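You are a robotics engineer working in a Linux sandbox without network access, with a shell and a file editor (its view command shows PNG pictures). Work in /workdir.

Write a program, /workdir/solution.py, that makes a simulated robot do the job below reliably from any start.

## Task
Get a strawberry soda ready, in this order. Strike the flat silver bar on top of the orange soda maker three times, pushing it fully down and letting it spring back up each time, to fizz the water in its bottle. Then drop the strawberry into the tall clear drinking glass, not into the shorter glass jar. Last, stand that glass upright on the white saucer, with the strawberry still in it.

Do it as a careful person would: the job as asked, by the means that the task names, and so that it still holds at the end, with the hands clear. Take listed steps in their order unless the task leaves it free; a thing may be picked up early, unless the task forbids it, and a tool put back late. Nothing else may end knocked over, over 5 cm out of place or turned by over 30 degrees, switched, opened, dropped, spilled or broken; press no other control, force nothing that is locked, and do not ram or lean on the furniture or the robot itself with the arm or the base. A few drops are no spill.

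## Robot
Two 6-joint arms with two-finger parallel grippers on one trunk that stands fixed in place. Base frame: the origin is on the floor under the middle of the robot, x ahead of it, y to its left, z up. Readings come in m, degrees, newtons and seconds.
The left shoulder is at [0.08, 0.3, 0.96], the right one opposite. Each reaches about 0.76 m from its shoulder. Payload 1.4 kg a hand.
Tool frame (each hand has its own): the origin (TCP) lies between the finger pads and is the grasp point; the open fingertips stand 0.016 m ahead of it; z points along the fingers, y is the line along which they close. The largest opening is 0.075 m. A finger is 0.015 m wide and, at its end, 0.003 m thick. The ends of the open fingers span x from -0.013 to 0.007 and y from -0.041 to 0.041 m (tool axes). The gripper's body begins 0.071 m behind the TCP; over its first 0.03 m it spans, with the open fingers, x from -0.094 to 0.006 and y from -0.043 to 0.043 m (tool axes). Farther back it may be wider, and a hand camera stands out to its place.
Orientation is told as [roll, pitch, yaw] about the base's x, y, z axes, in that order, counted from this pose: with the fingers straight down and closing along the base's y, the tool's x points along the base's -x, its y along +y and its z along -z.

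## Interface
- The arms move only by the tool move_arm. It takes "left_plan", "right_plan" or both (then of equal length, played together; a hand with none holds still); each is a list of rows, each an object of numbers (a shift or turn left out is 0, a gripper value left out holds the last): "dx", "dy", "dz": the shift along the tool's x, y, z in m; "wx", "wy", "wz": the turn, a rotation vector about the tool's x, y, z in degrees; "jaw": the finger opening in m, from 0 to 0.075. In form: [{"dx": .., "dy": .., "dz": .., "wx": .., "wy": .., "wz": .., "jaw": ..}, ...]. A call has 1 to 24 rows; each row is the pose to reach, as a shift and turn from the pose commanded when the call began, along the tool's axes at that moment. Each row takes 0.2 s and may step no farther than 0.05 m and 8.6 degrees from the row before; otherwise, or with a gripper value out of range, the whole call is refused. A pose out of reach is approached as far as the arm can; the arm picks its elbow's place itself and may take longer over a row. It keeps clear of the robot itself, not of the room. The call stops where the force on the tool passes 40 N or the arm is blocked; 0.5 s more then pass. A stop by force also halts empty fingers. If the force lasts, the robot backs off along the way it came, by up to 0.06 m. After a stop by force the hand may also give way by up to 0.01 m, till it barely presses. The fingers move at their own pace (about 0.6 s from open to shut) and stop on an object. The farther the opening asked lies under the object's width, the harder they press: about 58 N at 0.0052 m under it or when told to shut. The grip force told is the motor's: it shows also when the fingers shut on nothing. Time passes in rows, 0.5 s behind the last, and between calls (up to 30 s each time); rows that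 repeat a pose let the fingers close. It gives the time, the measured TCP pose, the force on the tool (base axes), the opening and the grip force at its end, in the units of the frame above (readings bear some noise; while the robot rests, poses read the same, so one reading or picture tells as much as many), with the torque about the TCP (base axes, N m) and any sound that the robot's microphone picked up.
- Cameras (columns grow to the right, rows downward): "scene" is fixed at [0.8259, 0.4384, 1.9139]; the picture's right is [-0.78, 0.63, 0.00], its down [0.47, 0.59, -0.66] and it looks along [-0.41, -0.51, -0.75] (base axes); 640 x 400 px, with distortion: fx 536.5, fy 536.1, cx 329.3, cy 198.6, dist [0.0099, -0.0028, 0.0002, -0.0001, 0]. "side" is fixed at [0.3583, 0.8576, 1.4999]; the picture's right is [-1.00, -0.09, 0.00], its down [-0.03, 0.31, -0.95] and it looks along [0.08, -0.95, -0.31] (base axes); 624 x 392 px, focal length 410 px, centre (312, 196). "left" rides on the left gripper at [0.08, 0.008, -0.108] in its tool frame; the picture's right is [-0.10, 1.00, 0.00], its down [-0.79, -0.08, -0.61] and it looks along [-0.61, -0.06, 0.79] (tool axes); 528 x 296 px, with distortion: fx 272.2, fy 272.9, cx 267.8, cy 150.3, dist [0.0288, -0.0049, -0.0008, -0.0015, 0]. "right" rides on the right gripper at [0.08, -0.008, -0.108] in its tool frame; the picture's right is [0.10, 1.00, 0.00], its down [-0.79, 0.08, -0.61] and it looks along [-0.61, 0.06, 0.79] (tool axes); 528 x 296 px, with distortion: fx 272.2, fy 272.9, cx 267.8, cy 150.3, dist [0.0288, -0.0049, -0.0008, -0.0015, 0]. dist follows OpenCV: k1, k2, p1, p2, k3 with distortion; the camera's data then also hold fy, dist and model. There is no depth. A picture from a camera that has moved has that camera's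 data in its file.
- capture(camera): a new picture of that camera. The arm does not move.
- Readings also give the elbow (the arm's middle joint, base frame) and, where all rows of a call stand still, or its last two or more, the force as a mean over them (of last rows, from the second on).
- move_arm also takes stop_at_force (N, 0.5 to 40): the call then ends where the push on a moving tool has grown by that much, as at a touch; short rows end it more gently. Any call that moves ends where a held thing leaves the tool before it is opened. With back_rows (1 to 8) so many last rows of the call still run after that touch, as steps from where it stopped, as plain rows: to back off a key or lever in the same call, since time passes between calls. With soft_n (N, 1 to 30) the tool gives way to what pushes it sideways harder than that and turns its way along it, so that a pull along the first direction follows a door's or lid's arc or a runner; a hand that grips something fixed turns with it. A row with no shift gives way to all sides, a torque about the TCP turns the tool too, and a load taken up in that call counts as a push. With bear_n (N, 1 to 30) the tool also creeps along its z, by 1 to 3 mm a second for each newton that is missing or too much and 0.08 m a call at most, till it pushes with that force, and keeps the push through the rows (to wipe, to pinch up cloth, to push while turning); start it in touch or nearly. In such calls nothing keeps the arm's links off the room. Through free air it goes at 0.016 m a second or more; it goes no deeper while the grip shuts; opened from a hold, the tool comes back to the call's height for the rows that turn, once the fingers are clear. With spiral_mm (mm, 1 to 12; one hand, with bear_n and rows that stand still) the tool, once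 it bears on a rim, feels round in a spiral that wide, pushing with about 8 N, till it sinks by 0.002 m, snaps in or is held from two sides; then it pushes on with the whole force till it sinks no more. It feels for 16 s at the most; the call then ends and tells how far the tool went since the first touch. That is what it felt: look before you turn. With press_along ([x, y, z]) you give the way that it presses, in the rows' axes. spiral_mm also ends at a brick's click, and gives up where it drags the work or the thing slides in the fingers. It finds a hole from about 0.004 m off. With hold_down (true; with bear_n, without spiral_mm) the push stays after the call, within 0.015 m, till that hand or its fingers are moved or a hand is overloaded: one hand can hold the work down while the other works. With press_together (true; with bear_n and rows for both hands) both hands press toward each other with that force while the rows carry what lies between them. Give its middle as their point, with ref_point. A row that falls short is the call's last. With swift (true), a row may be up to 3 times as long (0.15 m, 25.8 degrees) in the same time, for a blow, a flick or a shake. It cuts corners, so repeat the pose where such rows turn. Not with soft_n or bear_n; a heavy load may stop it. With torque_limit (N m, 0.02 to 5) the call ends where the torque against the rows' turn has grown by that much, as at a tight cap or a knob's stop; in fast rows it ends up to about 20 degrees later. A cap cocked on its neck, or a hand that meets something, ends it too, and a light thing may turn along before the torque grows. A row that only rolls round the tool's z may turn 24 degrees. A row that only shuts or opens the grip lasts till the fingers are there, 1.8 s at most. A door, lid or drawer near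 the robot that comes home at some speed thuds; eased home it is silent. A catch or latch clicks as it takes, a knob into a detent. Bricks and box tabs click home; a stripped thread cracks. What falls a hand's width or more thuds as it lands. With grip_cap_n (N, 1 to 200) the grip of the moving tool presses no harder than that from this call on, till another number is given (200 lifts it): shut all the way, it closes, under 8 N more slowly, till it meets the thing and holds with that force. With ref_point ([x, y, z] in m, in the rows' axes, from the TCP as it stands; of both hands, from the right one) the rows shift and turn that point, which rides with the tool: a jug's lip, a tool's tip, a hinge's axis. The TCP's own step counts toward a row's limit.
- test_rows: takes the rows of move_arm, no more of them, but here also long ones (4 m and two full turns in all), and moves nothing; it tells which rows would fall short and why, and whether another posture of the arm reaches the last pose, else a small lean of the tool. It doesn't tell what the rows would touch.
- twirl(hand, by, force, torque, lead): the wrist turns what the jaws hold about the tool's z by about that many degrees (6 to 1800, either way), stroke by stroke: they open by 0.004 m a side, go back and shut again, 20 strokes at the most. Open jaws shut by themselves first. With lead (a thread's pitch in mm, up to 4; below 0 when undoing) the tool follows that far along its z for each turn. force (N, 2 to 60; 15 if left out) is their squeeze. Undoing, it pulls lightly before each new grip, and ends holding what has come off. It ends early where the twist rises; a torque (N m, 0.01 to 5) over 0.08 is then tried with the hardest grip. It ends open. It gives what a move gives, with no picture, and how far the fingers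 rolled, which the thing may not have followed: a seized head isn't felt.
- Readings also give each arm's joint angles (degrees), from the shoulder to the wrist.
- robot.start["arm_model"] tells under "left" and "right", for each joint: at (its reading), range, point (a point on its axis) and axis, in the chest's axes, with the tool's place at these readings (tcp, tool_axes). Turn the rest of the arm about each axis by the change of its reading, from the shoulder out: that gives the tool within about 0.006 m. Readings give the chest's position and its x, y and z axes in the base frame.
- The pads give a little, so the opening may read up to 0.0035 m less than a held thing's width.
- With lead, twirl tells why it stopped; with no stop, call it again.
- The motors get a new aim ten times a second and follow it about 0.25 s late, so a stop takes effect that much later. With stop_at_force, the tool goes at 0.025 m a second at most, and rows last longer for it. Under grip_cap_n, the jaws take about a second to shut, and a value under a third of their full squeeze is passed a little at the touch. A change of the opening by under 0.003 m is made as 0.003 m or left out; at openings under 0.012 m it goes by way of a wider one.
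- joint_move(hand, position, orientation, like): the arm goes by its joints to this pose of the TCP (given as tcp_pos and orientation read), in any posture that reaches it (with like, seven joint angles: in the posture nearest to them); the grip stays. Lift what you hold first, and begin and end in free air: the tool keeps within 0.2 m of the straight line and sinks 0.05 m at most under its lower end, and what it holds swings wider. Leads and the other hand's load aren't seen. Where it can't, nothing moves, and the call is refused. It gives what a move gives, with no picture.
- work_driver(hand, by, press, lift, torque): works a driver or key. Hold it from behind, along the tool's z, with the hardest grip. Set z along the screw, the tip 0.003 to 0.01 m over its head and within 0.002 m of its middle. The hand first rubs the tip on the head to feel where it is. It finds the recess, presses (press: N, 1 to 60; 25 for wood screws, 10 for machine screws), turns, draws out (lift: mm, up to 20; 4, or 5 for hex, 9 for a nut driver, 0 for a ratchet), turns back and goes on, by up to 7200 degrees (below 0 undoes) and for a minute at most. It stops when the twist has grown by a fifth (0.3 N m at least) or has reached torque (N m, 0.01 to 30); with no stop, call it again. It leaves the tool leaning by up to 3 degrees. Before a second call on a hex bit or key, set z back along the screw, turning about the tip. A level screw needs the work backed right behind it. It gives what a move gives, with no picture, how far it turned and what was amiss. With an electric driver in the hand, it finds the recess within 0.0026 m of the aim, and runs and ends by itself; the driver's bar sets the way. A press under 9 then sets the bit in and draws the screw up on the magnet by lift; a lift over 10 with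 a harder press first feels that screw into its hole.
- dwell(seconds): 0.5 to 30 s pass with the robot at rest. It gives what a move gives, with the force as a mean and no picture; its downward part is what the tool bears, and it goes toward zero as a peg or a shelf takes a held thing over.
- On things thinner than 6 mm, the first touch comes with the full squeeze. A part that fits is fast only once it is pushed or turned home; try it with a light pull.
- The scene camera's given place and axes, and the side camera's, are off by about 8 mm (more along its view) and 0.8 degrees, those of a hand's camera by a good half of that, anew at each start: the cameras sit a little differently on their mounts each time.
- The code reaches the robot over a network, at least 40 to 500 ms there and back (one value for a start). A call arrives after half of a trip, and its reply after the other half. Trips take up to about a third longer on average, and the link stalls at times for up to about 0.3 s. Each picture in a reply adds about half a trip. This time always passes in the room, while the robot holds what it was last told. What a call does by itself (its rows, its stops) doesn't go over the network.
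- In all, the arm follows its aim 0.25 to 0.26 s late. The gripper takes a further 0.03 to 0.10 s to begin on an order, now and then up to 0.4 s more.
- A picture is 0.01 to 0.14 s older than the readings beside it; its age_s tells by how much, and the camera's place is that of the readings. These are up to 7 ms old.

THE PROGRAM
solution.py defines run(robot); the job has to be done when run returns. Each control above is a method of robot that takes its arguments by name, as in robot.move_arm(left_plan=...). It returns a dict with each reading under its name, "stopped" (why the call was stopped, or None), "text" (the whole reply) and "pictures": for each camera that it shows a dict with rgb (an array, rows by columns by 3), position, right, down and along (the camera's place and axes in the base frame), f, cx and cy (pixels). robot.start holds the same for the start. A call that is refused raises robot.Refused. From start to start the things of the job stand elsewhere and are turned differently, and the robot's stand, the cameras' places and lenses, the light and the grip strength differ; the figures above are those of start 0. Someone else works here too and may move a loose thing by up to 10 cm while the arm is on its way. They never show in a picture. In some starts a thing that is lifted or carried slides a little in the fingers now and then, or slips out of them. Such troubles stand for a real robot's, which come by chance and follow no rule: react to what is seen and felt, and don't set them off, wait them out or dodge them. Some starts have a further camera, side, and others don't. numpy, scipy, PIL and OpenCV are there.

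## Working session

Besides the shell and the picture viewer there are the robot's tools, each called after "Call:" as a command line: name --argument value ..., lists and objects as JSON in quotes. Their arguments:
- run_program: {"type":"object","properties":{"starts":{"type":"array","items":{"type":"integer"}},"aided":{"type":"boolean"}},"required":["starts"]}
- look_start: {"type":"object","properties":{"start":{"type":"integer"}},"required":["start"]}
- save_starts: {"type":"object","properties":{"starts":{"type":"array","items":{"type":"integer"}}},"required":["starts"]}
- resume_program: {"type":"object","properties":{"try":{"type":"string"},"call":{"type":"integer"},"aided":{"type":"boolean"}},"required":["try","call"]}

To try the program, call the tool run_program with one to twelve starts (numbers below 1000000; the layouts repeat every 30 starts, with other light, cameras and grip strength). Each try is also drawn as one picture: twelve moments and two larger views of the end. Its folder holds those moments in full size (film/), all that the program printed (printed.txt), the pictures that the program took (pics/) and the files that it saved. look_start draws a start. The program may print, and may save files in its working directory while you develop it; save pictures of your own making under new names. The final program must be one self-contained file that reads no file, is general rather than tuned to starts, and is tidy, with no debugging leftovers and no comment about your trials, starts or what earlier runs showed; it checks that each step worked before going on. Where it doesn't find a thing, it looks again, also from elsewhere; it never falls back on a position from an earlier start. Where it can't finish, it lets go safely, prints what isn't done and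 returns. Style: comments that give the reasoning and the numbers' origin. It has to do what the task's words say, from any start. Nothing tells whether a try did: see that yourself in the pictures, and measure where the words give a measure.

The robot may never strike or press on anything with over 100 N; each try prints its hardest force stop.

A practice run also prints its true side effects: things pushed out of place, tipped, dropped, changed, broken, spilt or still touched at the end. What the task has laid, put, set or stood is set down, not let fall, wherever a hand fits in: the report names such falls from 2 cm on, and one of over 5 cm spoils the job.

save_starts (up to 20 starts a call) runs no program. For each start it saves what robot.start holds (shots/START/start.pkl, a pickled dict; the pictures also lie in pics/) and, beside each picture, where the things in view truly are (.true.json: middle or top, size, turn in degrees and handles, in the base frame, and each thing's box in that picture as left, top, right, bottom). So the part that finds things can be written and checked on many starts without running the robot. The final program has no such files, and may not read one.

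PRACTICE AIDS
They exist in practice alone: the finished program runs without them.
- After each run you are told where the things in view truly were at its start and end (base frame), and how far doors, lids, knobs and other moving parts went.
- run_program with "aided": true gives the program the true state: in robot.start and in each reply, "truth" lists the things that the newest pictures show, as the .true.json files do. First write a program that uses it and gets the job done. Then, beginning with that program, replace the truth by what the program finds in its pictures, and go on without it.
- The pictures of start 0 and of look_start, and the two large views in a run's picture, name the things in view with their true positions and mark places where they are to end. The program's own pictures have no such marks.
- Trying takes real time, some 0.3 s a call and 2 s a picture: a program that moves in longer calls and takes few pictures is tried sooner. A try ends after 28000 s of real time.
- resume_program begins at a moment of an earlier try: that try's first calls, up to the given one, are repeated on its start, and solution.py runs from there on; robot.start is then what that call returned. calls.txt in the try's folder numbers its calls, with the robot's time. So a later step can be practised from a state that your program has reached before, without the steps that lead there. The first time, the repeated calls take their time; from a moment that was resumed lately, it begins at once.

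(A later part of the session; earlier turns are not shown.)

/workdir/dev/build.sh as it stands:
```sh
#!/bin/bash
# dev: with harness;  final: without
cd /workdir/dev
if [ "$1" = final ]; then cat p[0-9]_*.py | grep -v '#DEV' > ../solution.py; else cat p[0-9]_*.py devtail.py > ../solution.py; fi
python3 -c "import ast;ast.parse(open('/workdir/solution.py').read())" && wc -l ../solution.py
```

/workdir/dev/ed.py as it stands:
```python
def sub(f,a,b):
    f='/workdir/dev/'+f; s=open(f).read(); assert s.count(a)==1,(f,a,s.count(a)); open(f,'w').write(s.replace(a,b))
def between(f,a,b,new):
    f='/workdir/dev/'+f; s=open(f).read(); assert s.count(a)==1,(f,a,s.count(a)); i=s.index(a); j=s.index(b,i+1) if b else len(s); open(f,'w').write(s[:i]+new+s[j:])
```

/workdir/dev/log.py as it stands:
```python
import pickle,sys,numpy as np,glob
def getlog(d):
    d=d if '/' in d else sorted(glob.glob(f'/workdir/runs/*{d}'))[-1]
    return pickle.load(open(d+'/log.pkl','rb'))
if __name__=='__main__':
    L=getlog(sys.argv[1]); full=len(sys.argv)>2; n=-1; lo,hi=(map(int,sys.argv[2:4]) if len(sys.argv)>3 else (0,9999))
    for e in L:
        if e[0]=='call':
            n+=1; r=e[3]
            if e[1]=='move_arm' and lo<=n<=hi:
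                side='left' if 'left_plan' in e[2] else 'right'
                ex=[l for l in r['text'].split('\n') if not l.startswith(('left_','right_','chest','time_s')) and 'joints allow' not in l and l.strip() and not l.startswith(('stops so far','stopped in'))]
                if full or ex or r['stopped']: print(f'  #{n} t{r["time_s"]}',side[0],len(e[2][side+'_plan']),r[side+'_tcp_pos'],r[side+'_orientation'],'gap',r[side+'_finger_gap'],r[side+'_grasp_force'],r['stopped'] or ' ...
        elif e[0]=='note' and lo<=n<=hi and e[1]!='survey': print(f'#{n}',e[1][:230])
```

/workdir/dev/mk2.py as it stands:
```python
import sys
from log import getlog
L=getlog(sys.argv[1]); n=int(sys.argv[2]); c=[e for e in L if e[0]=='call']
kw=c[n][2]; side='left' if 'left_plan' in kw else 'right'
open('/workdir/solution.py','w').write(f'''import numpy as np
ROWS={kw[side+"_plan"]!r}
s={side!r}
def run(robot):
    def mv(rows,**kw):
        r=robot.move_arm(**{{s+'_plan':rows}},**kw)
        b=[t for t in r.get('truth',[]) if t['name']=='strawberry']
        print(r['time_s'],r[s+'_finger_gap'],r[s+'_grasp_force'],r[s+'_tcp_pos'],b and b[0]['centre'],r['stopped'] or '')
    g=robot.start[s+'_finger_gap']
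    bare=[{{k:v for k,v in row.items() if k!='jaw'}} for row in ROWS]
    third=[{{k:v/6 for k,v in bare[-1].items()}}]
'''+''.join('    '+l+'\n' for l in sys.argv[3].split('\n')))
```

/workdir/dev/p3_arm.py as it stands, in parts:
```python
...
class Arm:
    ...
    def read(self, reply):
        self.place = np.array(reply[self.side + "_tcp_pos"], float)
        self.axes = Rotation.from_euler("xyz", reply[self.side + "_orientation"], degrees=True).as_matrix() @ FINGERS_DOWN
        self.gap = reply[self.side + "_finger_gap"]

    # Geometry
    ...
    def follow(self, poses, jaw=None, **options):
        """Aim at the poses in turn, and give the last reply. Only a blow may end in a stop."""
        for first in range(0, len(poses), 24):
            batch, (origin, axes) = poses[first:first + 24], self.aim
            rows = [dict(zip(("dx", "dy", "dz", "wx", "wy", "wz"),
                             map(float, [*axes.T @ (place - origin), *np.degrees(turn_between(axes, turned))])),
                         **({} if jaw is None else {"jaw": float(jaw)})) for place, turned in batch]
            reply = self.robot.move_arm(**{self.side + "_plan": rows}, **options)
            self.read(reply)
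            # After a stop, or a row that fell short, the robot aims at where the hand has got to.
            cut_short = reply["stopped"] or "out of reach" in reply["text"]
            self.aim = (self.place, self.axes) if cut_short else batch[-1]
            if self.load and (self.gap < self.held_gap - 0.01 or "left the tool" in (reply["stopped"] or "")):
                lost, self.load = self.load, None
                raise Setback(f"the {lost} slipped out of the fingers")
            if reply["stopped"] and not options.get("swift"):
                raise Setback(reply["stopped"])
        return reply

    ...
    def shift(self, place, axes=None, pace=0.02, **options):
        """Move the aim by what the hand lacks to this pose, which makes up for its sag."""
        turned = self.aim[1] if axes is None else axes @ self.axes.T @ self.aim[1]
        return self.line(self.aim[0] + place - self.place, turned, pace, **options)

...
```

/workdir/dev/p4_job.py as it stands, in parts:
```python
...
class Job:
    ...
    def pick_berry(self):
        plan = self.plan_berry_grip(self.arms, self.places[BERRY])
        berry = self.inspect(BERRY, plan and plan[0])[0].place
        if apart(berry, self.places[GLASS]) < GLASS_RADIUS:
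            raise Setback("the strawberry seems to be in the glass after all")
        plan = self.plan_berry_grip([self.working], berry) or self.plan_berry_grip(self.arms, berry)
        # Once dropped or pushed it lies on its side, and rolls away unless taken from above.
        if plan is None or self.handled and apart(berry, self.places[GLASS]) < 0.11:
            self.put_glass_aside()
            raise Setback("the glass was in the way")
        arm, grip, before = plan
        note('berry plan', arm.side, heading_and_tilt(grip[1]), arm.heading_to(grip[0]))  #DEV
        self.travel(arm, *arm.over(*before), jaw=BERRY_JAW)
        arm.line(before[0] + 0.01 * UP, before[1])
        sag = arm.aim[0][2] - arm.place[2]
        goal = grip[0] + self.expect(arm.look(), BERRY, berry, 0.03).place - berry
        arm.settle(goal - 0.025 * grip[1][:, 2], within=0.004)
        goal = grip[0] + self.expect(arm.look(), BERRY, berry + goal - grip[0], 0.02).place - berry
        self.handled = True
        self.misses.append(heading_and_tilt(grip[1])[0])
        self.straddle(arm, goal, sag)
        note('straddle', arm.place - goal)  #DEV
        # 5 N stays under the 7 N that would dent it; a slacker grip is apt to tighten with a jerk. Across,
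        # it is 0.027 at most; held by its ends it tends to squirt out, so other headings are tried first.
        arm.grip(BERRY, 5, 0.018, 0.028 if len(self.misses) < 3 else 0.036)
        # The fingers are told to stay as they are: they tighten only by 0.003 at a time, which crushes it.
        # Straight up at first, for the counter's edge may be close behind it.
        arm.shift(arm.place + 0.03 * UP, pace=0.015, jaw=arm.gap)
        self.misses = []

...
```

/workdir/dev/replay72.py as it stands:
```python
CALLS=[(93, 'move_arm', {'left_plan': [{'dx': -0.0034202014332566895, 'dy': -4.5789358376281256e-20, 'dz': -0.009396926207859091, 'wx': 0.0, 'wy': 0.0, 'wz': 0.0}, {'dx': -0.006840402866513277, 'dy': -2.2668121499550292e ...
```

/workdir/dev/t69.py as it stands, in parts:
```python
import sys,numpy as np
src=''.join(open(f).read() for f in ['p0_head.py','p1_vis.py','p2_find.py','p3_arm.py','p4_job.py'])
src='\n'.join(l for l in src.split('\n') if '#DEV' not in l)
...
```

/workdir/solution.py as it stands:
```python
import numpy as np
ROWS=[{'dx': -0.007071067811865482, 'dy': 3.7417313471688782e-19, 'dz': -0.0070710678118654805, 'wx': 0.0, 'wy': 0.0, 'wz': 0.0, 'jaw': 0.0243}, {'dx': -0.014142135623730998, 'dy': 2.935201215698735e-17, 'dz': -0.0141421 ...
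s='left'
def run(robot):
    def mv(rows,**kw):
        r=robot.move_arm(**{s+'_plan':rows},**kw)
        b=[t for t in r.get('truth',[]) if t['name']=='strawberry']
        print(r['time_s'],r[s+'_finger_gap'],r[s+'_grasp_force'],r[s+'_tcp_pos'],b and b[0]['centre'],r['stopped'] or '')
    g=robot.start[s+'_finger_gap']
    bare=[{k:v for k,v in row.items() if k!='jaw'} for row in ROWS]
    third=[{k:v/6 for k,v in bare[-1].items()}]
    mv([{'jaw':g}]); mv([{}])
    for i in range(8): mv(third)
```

Call:
resume_program --try "055_start38" --call 105 --aided true

```text
start 38: the program ran to its end; ended at 167 s after 10 calls; force stops 0; side effects: berry is still touched; picture: runs/056_start38/film.png
truly, at the start (base frame, m): soda maker lever middle [0.766, 0.17, 1.245], turned to -0.0 degrees (shut 0.0, open 8.0); strawberry middle [0.449, 0.058, 0.905], turned 106.0 degrees; water glass middle [0.548, -0.074, 0.945], turned -32.0 degrees; saucer middle [0.564, 0.209, 0.902], turned 97.0 degrees; berry bowl middle [0.53, -0.55, 0.916], turned 90.0 degrees; utensil drawer middle [0.6, 0.4, 0.748], slid to 0.0 (shut 0.0, open 0.359); spoon drawer middle [0.601, -0.185, 0.748], slid to 0.0 (shut 0.0, open 0.359); scrub brush middle [0.51, 0.59, 0.925], turned 90.0 degrees; ice maker water jug middle [0.709, -0.306, 0.995], turned -90.0 degrees; ice bin middle [0.71, -0.194, 0.965], turned -90.0 degrees
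truly, at the end (base frame, m): soda maker lever middle [0.766, 0.17, 1.245], turned to -0.0 degrees (shut 0.0, open 8.0); strawberry middle [0.488, -0.034, 0.934], turned 104.0 degrees; water glass middle [0.548, -0.074, 0.945], turned -32.0 degrees; saucer middle [0.564, 0.209, 0.902], turned 97.0 degrees; spoon drawer middle [0.601, -0.185, 0.748], slid to 0.0 (shut 0.0, open 0.359); ice bin middle [0.71, -0.194, 0.965], turned -90.0 degrees; soda maker bottle middle [0.73, 0.17, 1.012], turned -90.0 degrees; berry bowl middle [0.53, -0.55, 0.916], turned 90.0 degrees; ice maker water jug middle [0.709, -0.306, 0.995], turned -90.0 degrees; soda maker seal middle [0.73, 0.17, 1.138], slid to -0.0 (shut 0.0, open 0.008); ice maker button middle [0.676, -0.31, 1.15], slid to -0.0 (shut 0.0, open 0.004); soda maker middle [0.78, 0.17, 1.055], turned -90.0 degrees; ice maker middle [0.78, -0.25, 1.035], turned -90.0 degrees
truly, parts that move: soda maker lever turns from 0 (shut) to 8 (open) degrees: -0 at the start, -0 to 7.3 on the way, -0 at the end; utensil drawer slides from 0 (shut) to 359 (open) mm: 0 at the start, 0 to 0 on the way, 0 at the end; spoon drawer slides from 0 (shut) to 359 (open) mm: 0 at the start, 0 to 0 on the way, 0 at the end; water filter tap turns from 0 (shut) to 90 (open) degrees: -0 at the start, -0 to -0 on the way, -0 at the end; soda maker seal slides from 0 (shut) to 8 (open) mm: -0 at the start, -0 to 6.8 on the way, -0 at the end; ice maker button slides from 0 (shut) to 4 (open) mm: -0 at the start, -0 to -0 on the way, -0 at the end
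159.8 0.0248 2.8 [0.4865, -0.034, 0.9205] [0.488, -0.034, 0.906] 
160.6 0.0247 2.7 [0.4868, -0.0338, 0.9207] [0.488, -0.034, 0.906] 
161.4 0.0247 1.6 [0.4864, -0.033, 0.9228] [0.487, -0.034, 0.908] 
162.2 0.0247 1.6 [0.4862, -0.0331, 0.9261] [0.488, -0.034, 0.911] 
163.1 0.0247 1.8 [0.4865, -0.0328, 0.9289] [0.487, -0.034, 0.913] 
163.9 0.0247 1.8 [0.4872, -0.0335, 0.9338] [0.488, -0.034, 0.918] 
164.7 0.0247 1.6 [0.4876, -0.0336, 0.9377] [0.488, -0.035, 0.922] 
165.5 0.0247 2.4 [0.4866, -0.033, 0.9395] [0.487, -0.034, 0.923] 
166.3 0.0247 1.8 [0.487, -0.0336, 0.9446] [0.488, -0.034, 0.929] 
167.2 0.0247 1.6 [0.4874, -0.0339, 0.9493] [0.488, -0.035, 0.933]
```

```bash
cd /workdir/dev; python3 mk2.py 055_start38 106 "mv([{**r,'jaw':g-0.001} for r in bare]); mv([{}])
for i in range(3): mv(bare)"
```

```text
(no output)
```

Call:
resume_program --try "055_start38" --call 105 --aided true

```text
start 38: the program ran to its end; ended at 164 s after 5 calls; force stops 0; side effects: berry is still touched; picture: runs/057_start38/film.png
truly, at the start (base frame, m): soda maker lever middle [0.766, 0.17, 1.245], turned to -0.0 degrees (shut 0.0, open 8.0); strawberry middle [0.449, 0.058, 0.905], turned 106.0 degrees; water glass middle [0.548, -0.074, 0.945], turned -32.0 degrees; saucer middle [0.564, 0.209, 0.902], turned 97.0 degrees; berry bowl middle [0.53, -0.55, 0.916], turned 90.0 degrees; utensil drawer middle [0.6, 0.4, 0.748], slid to 0.0 (shut 0.0, open 0.359); spoon drawer middle [0.601, -0.185, 0.748], slid to 0.0 (shut 0.0, open 0.359); scrub brush middle [0.51, 0.59, 0.925], turned 90.0 degrees; ice maker water jug middle [0.709, -0.306, 0.995], turned -90.0 degrees; ice bin middle [0.71, -0.194, 0.965], turned -90.0 degrees
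truly, at the end (base frame, m): soda maker lever middle [0.766, 0.17, 1.245], turned to -0.0 degrees (shut 0.0, open 8.0); strawberry middle [0.491, -0.036, 1.031], turned 104.0 degrees; water glass middle [0.548, -0.074, 0.945], turned -32.0 degrees; saucer middle [0.564, 0.209, 0.902], turned 97.0 degrees; ice bin middle [0.71, -0.194, 0.965], turned -90.0 degrees; soda maker bottle middle [0.73, 0.17, 1.012], turned -90.0 degrees; soda maker seal middle [0.73, 0.17, 1.138], slid to -0.0 (shut 0.0, open 0.008); berry bowl middle [0.53, -0.55, 0.916], turned 90.0 degrees; spoon drawer middle [0.601, -0.185, 0.748], slid to 0.0 (shut 0.0, open 0.359); ice maker button middle [0.676, -0.31, 1.15], slid to -0.0 (shut 0.0, open 0.004); ice maker water jug middle [0.709, -0.306, 0.995], turned -90.0 degrees; soda maker middle [0.78, 0.17, 1.055], turned -90.0 degrees; ice maker middle [0.78, -0.25, 1.035], turned -90.0 degrees
truly, parts that move: soda maker lever turns from 0 (shut) to 8 (open) degrees: -0 at the start, -0 to -0 on the way, -0 at the end; utensil drawer slides from 0 (shut) to 359 (open) mm: 0 at the start, 0 to 0 on the way, 0 at the end; spoon drawer slides from 0 (shut) to 359 (open) mm: 0 at the start, 0 to 0 on the way, 0 at the end; soda maker seal slides from 0 (shut) to 8 (open) mm: -0 at the start, -0 to -0 on the way, -0 at the end; ice maker button slides from 0 (shut) to 4 (open) mm: -0 at the start, -0 to -0 on the way, -0 at the end
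159.5 0.0243 5.7 [0.4872, -0.0329, 0.9408] [0.489, -0.035, 0.926] 
160.3 0.0243 5.9 [0.4869, -0.033, 0.9409] [0.489, -0.034, 0.926] 
161.6 0.0243 5.3 [0.4886, -0.034, 0.9703] [0.491, -0.036, 0.956] 
162.8 0.0243 5.0 [0.4898, -0.0348, 1.0076] [0.492, -0.037, 0.993] 
164.0 0.0243 5.6 [0.4889, -0.0329, 1.0447] [0.491, -0.036, 1.031]
```

```bash
cd /workdir/dev; python3 mk2.py 055_start38 186 "mv([{**r,'jaw':g-0.001} for r in bare]); mv([{}])
for i in range(3): mv(bare)"
```

```text
(no output)
```

Call:
resume_program --try "055_start38" --call 185 --aided true

```text
start 38: the program ran to its end; ended at 244 s after 5 calls; force stops 0; side effects: berry is still touched; picture: runs/058_start38/film.png
truly, at the start (base frame, m): soda maker lever middle [0.766, 0.17, 1.245], turned to -0.0 degrees (shut 0.0, open 8.0); strawberry middle [0.449, 0.058, 0.905], turned 106.0 degrees; water glass middle [0.548, -0.074, 0.945], turned -32.0 degrees; saucer middle [0.564, 0.209, 0.902], turned 97.0 degrees; berry bowl middle [0.53, -0.55, 0.916], turned 90.0 degrees; utensil drawer middle [0.6, 0.4, 0.748], slid to 0.0 (shut 0.0, open 0.359); spoon drawer middle [0.601, -0.185, 0.748], slid to 0.0 (shut 0.0, open 0.359); scrub brush middle [0.51, 0.59, 0.925], turned 90.0 degrees; ice maker water jug middle [0.709, -0.306, 0.995], turned -90.0 degrees; ice bin middle [0.71, -0.194, 0.965], turned -90.0 degrees
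truly, at the end (base frame, m): soda maker lever middle [0.766, 0.17, 1.245], turned to -0.0 degrees (shut 0.0, open 8.0); strawberry middle [0.493, -0.032, 0.971], turned 104.0 degrees; water glass middle [0.545, -0.145, 0.945], turned -42.0 degrees; saucer middle [0.564, 0.209, 0.902], turned 97.0 degrees; ice bin middle [0.71, -0.194, 0.965], turned -90.0 degrees; soda maker bottle middle [0.73, 0.17, 1.012], turned -90.0 degrees; scrub brush middle [0.51, 0.59, 0.925], turned 90.0 degrees; soda maker seal middle [0.73, 0.17, 1.138], slid to -0.0 (shut 0.0, open 0.008); ice maker water jug middle [0.709, -0.306, 0.995], turned -90.0 degrees; ice maker button middle [0.676, -0.31, 1.15], slid to -0.0 (shut 0.0, open 0.004); soda maker middle [0.78, 0.17, 1.055], turned -90.0 degrees; ice maker middle [0.78, -0.25, 1.035], turned -90.0 degrees
truly, parts that move: soda maker lever turns from 0 (shut) to 8 (open) degrees: -0 at the start, -0 to -0 on the way, -0 at the end; utensil drawer slides from 0 (shut) to 359 (open) mm: 0 at the start, 0 to 0 on the way, 0 at the end; spoon drawer slides from 0 (shut) to 359 (open) mm: 0 at the start, 0 to 0 on the way, 0 at the end; soda maker seal slides from 0 (shut) to 8 (open) mm: -0 at the start, -0 to -0 on the way, -0 at the end; ice maker button slides from 0 (shut) to 4 (open) mm: -0 at the start, -0 to -0 on the way, -0 at the end
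240.4 0.025 3.8 [0.4851, -0.0319, 0.948] [0.488, -0.034, 0.936] 
241.2 0.025 4.3 [0.4852, -0.0319, 0.948] [0.488, -0.034, 0.936] 
242.4 0.025 4.3 [0.4853, -0.0323, 0.9763] [0.488, -0.035, 0.964] 
243.5 0.025 4.4 [0.4937, -0.0265, 0.9844] [0.494, -0.031, 0.972] 
244.3 0.025 3.9 [0.4902, -0.0301, 0.9733] [0.493, -0.031, 0.97]
```

```bash
cd /workdir/dev; cat > t71.py <<'E'
import glob,os,numpy as np
from log import getlog
rows=[]
for d in sorted(glob.glob('/workdir/runs/05[15]_*')+glob.glob('/workdir/runs/033_*')):
    if not os.path.exists(d+'/log.pkl'): continue
    L=getlog(d); c=[e for e in L if e[0]=='call']; last={'left':0.075,'right':0.075}; out=[]
    for e in c:
        if e[1]!='move_arm': continue
        s='left' if 'left_plan' in e[2] else 'right'; j=e[2][s+'_plan'][-1].get('jaw')
        if j is not None and abs(j-last[s])>1e-6:
            if 0.01<j<0.07 and e[3][s+'_grasp_force']<0.5:
                out.append(f"{s[0]}{'c' if j<last[s] else 'o'}{(e[3][s+'_finger_gap']-j)*1000:+.1f}"); rows.append((j<last[s],(e[3][s+'_finger_gap']-j)*1000))
            last[s]=j
    print(d.split('/')[-1],' '.join(out))
r=np.array(rows)
for k in (0,1): x=r[r[:,0]==k,1]; print(k,len(x),x.mean().round(2),x.std().round(2),x.min(),x.max())
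E
python3 t71.py
```

```text
033_start49 lc+0.0 lc+0.1 rc+0.0 ro-0.1
033_start50 rc+0.0 rc+0.0 rc-0.2 ro+0.0
033_start51 lc+0.1 lc+0.1 lc+0.1 lo+0.0
033_start52 lc+0.0 lc+0.0 rc+0.0 ro+0.0
033_start53 lc-0.1 lc-0.1 rc-0.1 ro-0.1
033_start54 lc+0.0 lc+0.1 lc+0.0 lc+0.0 lo-0.1
033_start55 lc+0.1 lc+0.1 lc+0.1 lo+0.0
033_start56 lc+0.0 lc+0.0 rc+0.0 ro-0.2
051_start57 rc+0.0 rc+0.1 rc-0.4 ro-0.1
051_start58 rc+0.0 rc+0.2 rc+0.0 ro+0.2
051_start59 lc-0.1 lc-0.1 lc+0.0 lc+0.0 lo+0.1
051_start60 rc-0.1 rc-0.1 rc+0.0 ro+0.0
051_start61 lc+0.1 lc+0.1 lc-0.4 lc-0.4 lo+0.0
051_start62 rc+0.2 rc+0.1 rc+0.0 ro-0.2
051_start66 lc+0.1 lc+0.1 lc-0.5 lc-0.5 lc-0.4 lo+0.0
051_start72 lc+0.1 lc+0.1 lc-0.1 lo+0.0
055_start33 lc-0.1 lc+0.0 lc-0.2 lo+0.2
055_start36 lc-0.1 lc-0.1 lc+0.1 lo-0.2
055_start38 lc+0.0 lc+0.1 rc+0.0 lc-0.4 lo+0.0 lo+0.0 rc+1.0 ro-0.3 ro-0.1 rc+2.0 ro+0.1 lc+1.0 lo-0.1
055_start40 lc-0.1 lc+0.0 lc+0.0 lo-0.1
055_start41 lc-0.1 lc+0.0 rc+0.1 ro-0.1
055_start43 rc-0.1 rc+0.0 rc-0.3 ro+0.1
055_start66 lc+0.1 lc+0.1 lc-0.4 lc-0.4 lo+0.0
055_start72 lc+0.1 lc+0.1 lc-0.1 lo-0.0
0 29 -0.03 0.11 -0.30000000000000165 0.1999999999999988
1 82 0.01 0.32 -0.5000000000000004 1.999999999999995
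```

```bash
cd /workdir/dev; cat replay72.py > ../solution.py; cat >> ../solution.py <<'E'
def run(robot):
    for n,name,kw in CALLS:
        if n==93:
            for row in kw['left_plan']: row['jaw']=robot.start['left_finger_gap']-0.001
        r=getattr(robot,name)(**kw)
        if name=='move_arm':
            s='left'
            print(n,r['time_s'],r[s+'_finger_gap'],r[s+'_grasp_force'],r['stopped'] or '')
E
```

```text
(no output)
```

Call:
resume_program --try "051_start72" --call 92

```text
start 72: the program ran to its end; ended at 151 s after 11 calls; force stops 0; side effects: berry is still touched; picture: runs/059_start72/film.png
truly, at the start (base frame, m): soda maker lever middle [0.766, 0.17, 1.245], turned to -0.0 degrees (shut 0.0, open 8.0); strawberry middle [0.568, 0.193, 0.905], turned -172.0 degrees; water glass middle [0.502, 0.014, 0.945], turned -88.0 degrees; saucer middle [0.479, 0.376, 0.902], turned 109.0 degrees; berry bowl middle [0.53, -0.55, 0.916], turned 90.0 degrees; utensil drawer middle [0.6, 0.4, 0.748], slid to 0.0 (shut 0.0, open 0.359); spoon drawer middle [0.601, -0.185, 0.748], slid to 0.0 (shut 0.0, open 0.359); scrub brush middle [0.51, 0.59, 0.925], turned 90.0 degrees; ice maker water jug middle [0.709, -0.306, 0.995], turned -90.0 degrees; ice bin middle [0.71, -0.194, 0.965], turned -90.0 degrees
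truly, at the end (base frame, m): soda maker lever middle [0.766, 0.17, 1.245], turned to -0.0 degrees (shut 0.0, open 8.0); strawberry middle [0.502, 0.015, 1.03], turned 167.0 degrees; water glass middle [0.502, 0.014, 0.945], turned -88.0 degrees; saucer middle [0.479, 0.376, 0.902], turned 109.0 degrees; soda maker bottle middle [0.73, 0.17, 1.012], turned -90.0 degrees; soda maker seal middle [0.73, 0.17, 1.138], slid to -0.0 (shut 0.0, open 0.008); ice bin middle [0.71, -0.194, 0.965], turned -90.0 degrees; berry bowl middle [0.53, -0.55, 0.916], turned 90.0 degrees; soda maker middle [0.78, 0.17, 1.055], turned -90.0 degrees; spoon drawer middle [0.601, -0.185, 0.748], slid to 0.0 (shut 0.0, open 0.359); ice maker button middle [0.676, -0.31, 1.15], slid to -0.0 (shut 0.0, open 0.004); ice maker water jug middle [0.709, -0.306, 0.995], turned -90.0 degrees; ice maker middle [0.78, -0.25, 1.035], turned -90.0 degrees
truly, parts that move: soda maker lever turns from 0 (shut) to 8 (open) degrees: -0 at the start, -0 to -0 on the way, -0 at the end; utensil drawer slides from 0 (shut) to 359 (open) mm: 0 at the start, 0 to 0 on the way, 0 at the end; spoon drawer slides from 0 (shut) to 359 (open) mm: 0 at the start, 0 to 0 on the way, 0 at the end; soda maker seal slides from 0 (shut) to 8 (open) mm: -0 at the start, -0 to -0 on the way, -0 at the end; ice maker button slides from 0 (shut) to 4 (open) mm: -0 at the start, -0 to -0 on the way, -0 at the end
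93 140.8 0.0249 4.2 
94 142.2 0.0249 4.4 
95 144.3 0.0249 4.9 
97 145.8 0.0249 4.8 
98 146.8 0.0249 4.8 
99 147.8 0.0249 4.9 
100 148.7 0.0249 4.9 
101 149.5 0.0249 5.2 
102 150.4 0.0249 4.3 
103 151.2 0.0249 5.1
```

```bash
cd /workdir/dev; cat > t72.py <<'E'
import glob,os,numpy as np
from log import getlog
tot=0
for d in sorted(glob.glob('/workdir/runs/0[1-5]*_*')):
    if not os.path.exists(d+'/log.pkl'): continue
    try: L=getlog(d)
    except Exception: continue
    calls=[e for e in L if e[0]=='call']; n=-1
    for e in L:
        if e[0]=='call': n+=1
        elif e[0]=='note' and e[1].startswith(('strawberry gap','glass gap')):
            c=calls[n]; s='left' if 'left_plan' in c[2] else 'right'; seq=[]
            for x in calls[n:n+60]:
                r=x[3]
                if x is not c and any(row.get('jaw',0)>0.03 for row in x[2].get(s+'_plan',[])): break
                if s+'_grasp_force' in r: seq.append((r[s+'_finger_gap']*1000,r[s+'_grasp_force'],bool(r.get('stopped'))))
            F=np.array([q[1] for q in seq]); tot+=len(F)
            if len(F)>2 and F.min()<(1.3 if e[1][0]=='s' else 12):
                k=int(F.argmin()); print(d.split('/')[-1],e[1][:5],' '.join(f"{g:.1f}/{f:.0f}{'S' if st else ''}" for g,f,st in seq[max(k-3,0):k+4]))
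print(tot)
E
python3 t72.py
```

```text
011_start12 straw 30.1/5 30.1/5 13.1/0S
022_start43 straw 24.4/7 24.4/7 25.2/0 0.6/0S
028_start31 straw 24.4/6 24.4/6 27.6/0 0.0/0
028_start31 straw 25.2/6 25.2/6 25.2/6 28.1/0 0.0/22
028_start32 straw 24.6/6 24.6/6 24.6/5 27.6/0 0.0/41
028_start32 straw 23.8/7 23.8/7 23.8/7 26.8/0 0.0/14
028_start36 straw 21.8/7 21.1/5 20.7/4 23.8/0 0.8/0
028_start36 straw 23.8/4 23.8/4 10.1/0S
028_start39 straw 23.7/8 23.7/8 23.7/8 26.7/0 0.0/18
028_start39 straw 24.5/7 24.5/7 24.5/6 27.5/0 0.0/0
028_start41 straw 24.6/5 24.6/5 27.5/0 0.0/0
028_start41 straw 25.7/4 25.5/5 25.5/4 28.6/0 0.0/39
028_start43 straw 23.8/4 22.3/5 25.2/0 0.9/0
028_start43 straw 24.6/5 24.6/4 24.6/5 27.5/0 0.0/47
029_start32 straw 24.5/6 24.5/5 24.5/5 27.5/0 0.0/0
029_start32 straw 25.3/3 25.3/3 25.3/3 28.3/0 0.0/41 0.0/41 0.0/41
029_start36 straw 23.4/5 23.0/5 23.0/5 26.1/0 0.0/6
029_start36 straw 25.7/3 24.6/6 24.6/6 27.7/0 0.0/0
029_start39 straw 23.4/6 23.4/6 23.4/6 27.1/0 0.0/10 0.0/10 0.0/10
029_start39 straw 24.1/7 24.1/6 24.1/7 27.1/0 0.0/9 0.0/9 0.0/9
029_start41 straw 25.5/3 23.3/5 23.5/6 26.4/0 0.0/20
029_start41 straw 25.5/3 25.5/2 0.0/0S
029_start43 straw 24.4/7 23.2/4 23.5/5 26.4/0 0.0/22
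029_start43 straw 26.7/2 26.7/3 26.7/3 29.6/0 0.0/22
030_start33 straw 25.5/3 22.7/2 23.1/6 26.2/0 0.0/26
030_start33 straw 25.7/4 25.7/3 25.7/3 28.6/0 0.0/42 0.0/41 0.0/42
030_start36 straw 24.2/7 24.6/4 24.6/5 27.7/0 0.0/0
030_start36 straw 24.6/6 24.6/6 24.6/6 27.3/0 0.0/39 0.0/40 0.0/40
030_start39 straw 25.5/2 25.5/2 25.5/3 28.5/0 0.0/23 0.0/23 0.0/24
030_start39 straw 24.9/5 24.9/6 24.9/5 27.9/0 0.0/0
030_start41 straw 25.5/2 25.5/3 25.5/3 28.6/0 0.0/20
030_start42 straw 24.6/7 24.6/6 24.6/6 27.7/0 0.0/0
030_start42 straw 23.0/8 23.0/8 23.0/8 26.1/0 0.0/31 0.0/30 0.0/30
030_start44 straw 25.5/2 25.5/2 25.5/2 28.6/0 0.0/38
030_start44 straw 24.5/5 24.5/6 24.5/6 27.5/0 0.0/0
031_start41 straw 24.6/5 24.6/6 24.6/5 27.5/0 0.0/0
031_start41 straw 24.6/6 24.6/7 24.6/6 27.5/0 0.0/0 0.0/0 0.0/0
031_start42 straw 25.4/3 25.4/3 25.4/3 28.5/0 0.0/45
031_start42 straw 24.6/7 24.6/7 24.6/7 27.3/0 0.0/2
055_start38 straw 24.3/5 24.3/0 24.3/0 24.3/0 24.3/0
055_start38 straw 23.5/0 23.5/0 23.5/0 23.5/0 23.5/0 23.5/0
3384
```

```bash
cd /workdir/dev; python3 - <<'E'
from ed import sub
f='p4_job.py'
sub(f,'''        # The fingers are told to stay as they are: they tighten only by 0.003 at a time, which crushes it.
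        # Straight up at first, for the counter's edge may be close behind it.
        arm.shift(arm.place + 0.03 * UP, pace=0.015, jaw=arm.gap)
''','''        # Fingers that stay told to shut tighten by 0.003 at a time, which crushes it. So they are told
        # to stop 0.001 from here: twice their own error, lest they open instead.
        # It goes straight up at first, for the counter's edge may be close behind it.
        arm.shift(arm.place + 0.03 * UP, pace=0.015, jaw=arm.gap - 0.001)
''')
f='p3_arm.py'
sub(f,'''        self.gap = reply[self.side + "_finger_gap"]
''','''        self.gap, self.squeeze = reply[self.side + "_finger_gap"], reply[self.side + "_grasp_force"]
''')
sub(f,'''            if self.load and (self.gap < self.held_gap - 0.01 or "left the tool" in (reply["stopped"] or "")):
''','''            # Fingers that have lost their load shut further or go slack (they then read 0.3 N at most).
            if self.load and (self.gap < self.held_gap - 0.01 or self.squeeze < 0.5
                              or "left the tool" in (reply["stopped"] or "")):
''')
E
./build.sh; python3 log.py 055_start38 222 290 | cut -c1-200 | grep -v "^#[0-9]* \(soda\|saucer\)"
```

```text
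1373 ../solution.py
#222 leads {strawberry: [[0.4844, -0.0272, 0.89]]}
  #223 t276.2 r 6 [0.3883, -0.0482, 1.0579] [0.4, -20.1, 13.3] gap 0.075 0.0  
#224 strawberry [[[0.4970, -0.0140, 0.8770], 0.7100, 1.0000]] true [0.486, -0.034, 0.905]
#224 berry plan right [33.1711, 20.0000] 33.1711
  #225 t278.2 r 5 [0.478, -0.0226, 1.0584] [-0.1, -34.8, 33.5] gap 0.051 0.1  
  #226 t279.8 r 4 [0.4789, -0.0215, 0.9511] [0.1, -20.5, 33.5] gap 0.0479 0.0  
#227 strawberry [[[0.5000, -0.0210, 0.8760], 0.6300, 1.0000]] true [0.486, -0.034, 0.905]
  #228 t281.0 r 2 [0.4909, -0.0275, 0.9219] [-0.2, -20.6, 33.4] gap 0.0479 0.1  
#229 strawberry [[[0.4970, -0.0230, 0.8810], 0.5600, 1.0000]] true [0.486, -0.034, 0.905]
  #230 t282.0 r 1 [0.4922, -0.0268, 0.9115] [-0.2, -20.0, 33.4] gap 0.0479 0.0  
  #231 t282.8 r 1 [0.492, -0.0263, 0.9116] [-0.2, -19.7, 33.5] gap 0.0479 0.0  
  #232 t283.7 r 1 [0.4935, -0.0254, 0.9125] [-0.2, -19.6, 33.5] gap 0.0479 0.0  
  #233 t284.6 r 1 [0.4977, -0.0223, 0.912] [-0.2, -20.6, 33.5] gap 0.0479 0.1  
  #234 t285.4 r 1 [0.498, -0.0226, 0.9119] [-0.2, -20.8, 33.5] gap 0.0479 0.1  
  #235 t286.2 r 1 [0.4981, -0.0228, 0.9115] [-0.1, -21.0, 33.4] gap 0.0479 0.0  
#235 lowest [0.0041, 0.0018, 0.0103] -0.0105
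  #236 t287.0 r 1 [0.4978, -0.0225, 0.9116] [-0.1, -21.0, 33.4] gap 0.0479 0.0  
  #237 t287.8 r 1 [0.4975, -0.0224, 0.9116] [-0.1, -21.0, 33.5] gap 0.0479 0.2  
  #238 t288.6 r 1 [0.4976, -0.0226, 0.9116] [-0.1, -20.9, 33.4] gap 0.0479 0.1  
  #239 t289.4 r 1 [0.4975, -0.0225, 0.912] [-0.1, -20.9, 33.5] gap 0.0479 0.0  
  #240 t290.3 r 1 [0.4974, -0.0223, 0.9119] [-0.1, -20.7, 33.5] gap 0.0479 0.1  
  #241 t291.1 r 1 [0.4978, -0.0229, 0.9117] [-0.1, -20.5, 33.4] gap 0.0479 0.1  
  #242 t291.9 r 1 [0.4974, -0.0228, 0.9129] [-0.1, -20.5, 33.5] gap 0.0479 0.0  
#242 straddle [0.0034, 0.0018, 0.0117]
  #243 t295.5 r 1 [0.4971, -0.021, 0.9118] [0.3, -20.4, 33.4] gap 0.0 8.5  
#243 strawberry gap 0.0000
#243 SETBACK the fingers missed the strawberry
  #244 t296.7 r 1 [0.4994, -0.0256, 0.9129] [-0.6, -20.3, 33.6] gap 0.0491 0.1  
  #245 t297.8 r 2 [0.4896, -0.0316, 0.9245] [-0.4, -18.5, 33.6] gap 0.0491 0.0  
  #246 t299.2 r 4 [0.4904, -0.0297, 1.0479] [0.1, -32.6, 33.7] gap 0.0491 0.1  
  #247 t301.2 r 7 [0.4424, -0.1214, 1.0513] [0.1, -24.7, 0.1] gap 0.075 0.1  
#248 glass [[[0.5550, -0.1290, 0.8950], 0.6800, 1.0000], [[0.6270, -0.1410, 0.8640], 0.3700, 1.0000]] true [0.551, -0.141, 0.945]
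  #249 t303.6 r 5 [0.2901, -0.1933, 1.1135] [-0.1, -25.5, 25.4] gap 0.075 0.0  
  #250 t305.8 r 8 [0.2668, -0.4456, 1.1094] [-0.1, -24.8, -34.3] gap 0.075 0.0  
  #251 t309.6 l 16 [0.4308, 0.0799, 1.0581] [-0.7, -24.9, -55.7] gap 0.075 0.1  
#252 strawberry [[[0.4820, -0.0470, 0.8890], 0.7900, 1.0000]] true [0.48, -0.036, 0.905]
  #253 t311.6 l 6 [0.2797, 0.171, 1.1144] [-0.9, -24.7, -30.9] gap 0.075 0.1  
  #254 t314.2 l 9 [0.2654, 0.4416, 1.1136] [0.3, -24.1, 34.3] gap 0.075 0.0  
  #255 t317.4 r 13 [0.4414, -0.1275, 1.0581] [0.1, -25.1, -0.9] gap 0.075 0.0  
#256 glass [[[0.5530, -0.1270, 0.8940], 0.7000, 1.0000], [[0.6310, -0.1350, 0.8600], 0.3800, 1.0000]] true [0.551, -0.141, 0.945]
  #257 t320.0 r 6 [0.4881, -0.1239, 1.0542] [-0.1, -54.2, -0.2] gap 0.075 0.0  
  #258 t321.4 r 4 [0.4867, -0.1237, 0.9662] [0.6, -55.1, -0.9] gap 0.075 0.1  
#259 glass [[[0.5500, -0.1340, 0.8980], 0.4100, 0.8900], [[0.5920, -0.1120, 0.9090], 0.2900, 1.0000]] true [0.551, -0.141, 0.945]
  #260 t323.1 r 1 [0.4909, -0.1318, 0.9605] [0.4, -55.3, -0.9] gap 0.075 0.1  
  #261 t323.9 r 1 [0.4921, -0.1341, 0.9593] [0.3, -55.3, -0.9] gap 0.075 0.1  
#262 glass [[[0.5510, -0.1370, 0.8980], 0.5600, 1.0000], [[0.5500, -0.1370, 0.8980], 0.5500, 1.0000]] true [0.551, -0.141, 0.945]
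  #263 t325.5 r 1 [0.504, -0.1365, 0.9538] [-0.3, -54.7, -0.4] gap 0.075 0.0  
  #264 t326.3 r 1 [0.5099, -0.135, 0.9624] [0.4, -55.5, -0.9] gap 0.075 0.1  
  #265 t327.1 r 1 [0.5097, -0.1347, 0.962] [0.3, -55.4, -0.9] gap 0.075 0.0  
  #266 t327.9 r 1 [0.5084, -0.1354, 0.9597] [0.1, -55.2, -0.7] gap 0.075 0.0  
#267 glass [[[0.5510, -0.1370, 0.8980], 0.6900, 1.0000], [[0.6110, -0.1190, 0.9160], 0.4800, 1.0000]] true [0.551, -0.141, 0.945]
  #268 t329.6 r 2 [0.5455, -0.1373, 0.959] [0.3, -55.5, -0.9] gap 0.075 0.0  
  #269 t330.9 r 1 [0.5467, -0.1374, 0.959] [0.7, -55.4, -1.0] gap 0.0682 25.2  
#269 glass gap 0.0682
  #270 t331.9 r 2 [0.539, -0.1403, 0.9716] [-2.4, -51.4, 1.7] gap 0.0682 25.2  
  #271 t332.9 r 2 [0.5461, -0.1375, 0.992] [-0.8, -54.5, 0.2] gap 0.0682 25.2  
  #272 t334.6 r 3 [0.5494, -0.0859, 1.0149] [1.8, -58.2, 2.4] gap 0.0663 26.2  
  #273 t335.4 r 1 [0.5515, -0.0842, 1.014] [0.9, -56.9, 3.0] gap 0.0663 26.4  
  #274 t336.3 r 1 [0.5551, -0.0826, 1.0128] [2.4, -58.4, 1.3] gap 0.0663 25.8  
  #275 t337.1 r 1 [0.5546, -0.0824, 1.0118] [2.3, -58.5, 1.3] gap 0.0663 26.5  
  #276 t337.9 r 1 [0.5548, -0.082, 1.0111] [2.3, -58.6, 1.3] gap 0.0663 26.2  
  #277 t338.8 r 1 [0.5548, -0.0834, 1.0104] [2.5, -58.6, 1.1] gap 0.0663 25.5  
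  #278 t340.0 r 3 [0.5582, -0.05, 1.0099] [-1.4, -58.3, 5.8] gap 0.0663 26.2  
  #279 t341.1 r 2 [0.5573, -0.0369, 1.0083] [-1.4, -58.6, 7.6] gap 0.0663 25.6  
  #280 t342.4 r 1 [0.5619, -0.0391, 1.0148] [-1.7, -60.2, 7.1] gap 0.0663 26.1 stopped in row 1 (right hand): the arm was blocked; the commanded pose is now the measured one 
#280 SETBACK stopped in row 1 (right hand): the arm was blocked; the commanded pose is now the measured one
  #281 t343.2 r 1 [0.5629, -0.0382, 1.0145] [-1.1, -60.7, 6.7] gap 0.0663 25.5  
#281 lower 0.0147 [-0.001, -0.0009, -0.0067] [5.7407, 60.7056] 0.0663
  #282 t344.0 r 1 [0.564, -0.0375, 1.014] [-0.3, -61.4, 5.9] gap 0.0663 25.9  
#282 lower 0.0142 [-0.0031, -0.0025, -0.0132] [5.6366, 61.4004] 0.0663
  #283 t344.8 r 1 [0.564, -0.0377, 1.0136] [-0.3, -61.4, 5.9] gap 0.0663 25.8  
#283 lower 0.0138 [-0.0052, -0.0039, -0.0198] [5.6366, 61.4004] 0.0663
  #284 t345.6 r 1 [0.5639, -0.0372, 1.0133] [-0.4, -61.4, 6.0] gap 0.0663 25.5  
#284 lower 0.0135 [-0.0072, -0.0058, -0.0265] [5.6488, 61.4007] 0.0663
  #285 t346.7 r 1 [0.5571, -0.0406, 0.9972] [-3.0, -58.2, 8.6] gap 0.075 0.1  
  #286 t348.5 r 6 [0.4842, -0.0495, 0.9761] [-4.9, -54.8, 11.1] gap 0.075 0.1  
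  #287 t349.7 r 3 [0.4808, -0.0497, 1.0404] [-1.0, -52.6, 9.2] gap 0.075 0.0  
  #288 t351.4 r 5 [0.4303, -0.0558, 1.0597] [0.0, -29.9, 8.7] gap 0.075 0.0  
#289 glass [[[0.5650, -0.0310, 0.8980], 0.7800, 1.0000], [[0.6430, -0.0260, 0.8680], 0.3600, 1.0000]] true [0.566, -0.045, 0.945]
#289 in glass? 0.0915 0.7017
  #290 t354.0 r 6 [0.2709, -0.1636, 1.1158] [0.5, -25.0, 34.3] gap 0.075 0.1  
```

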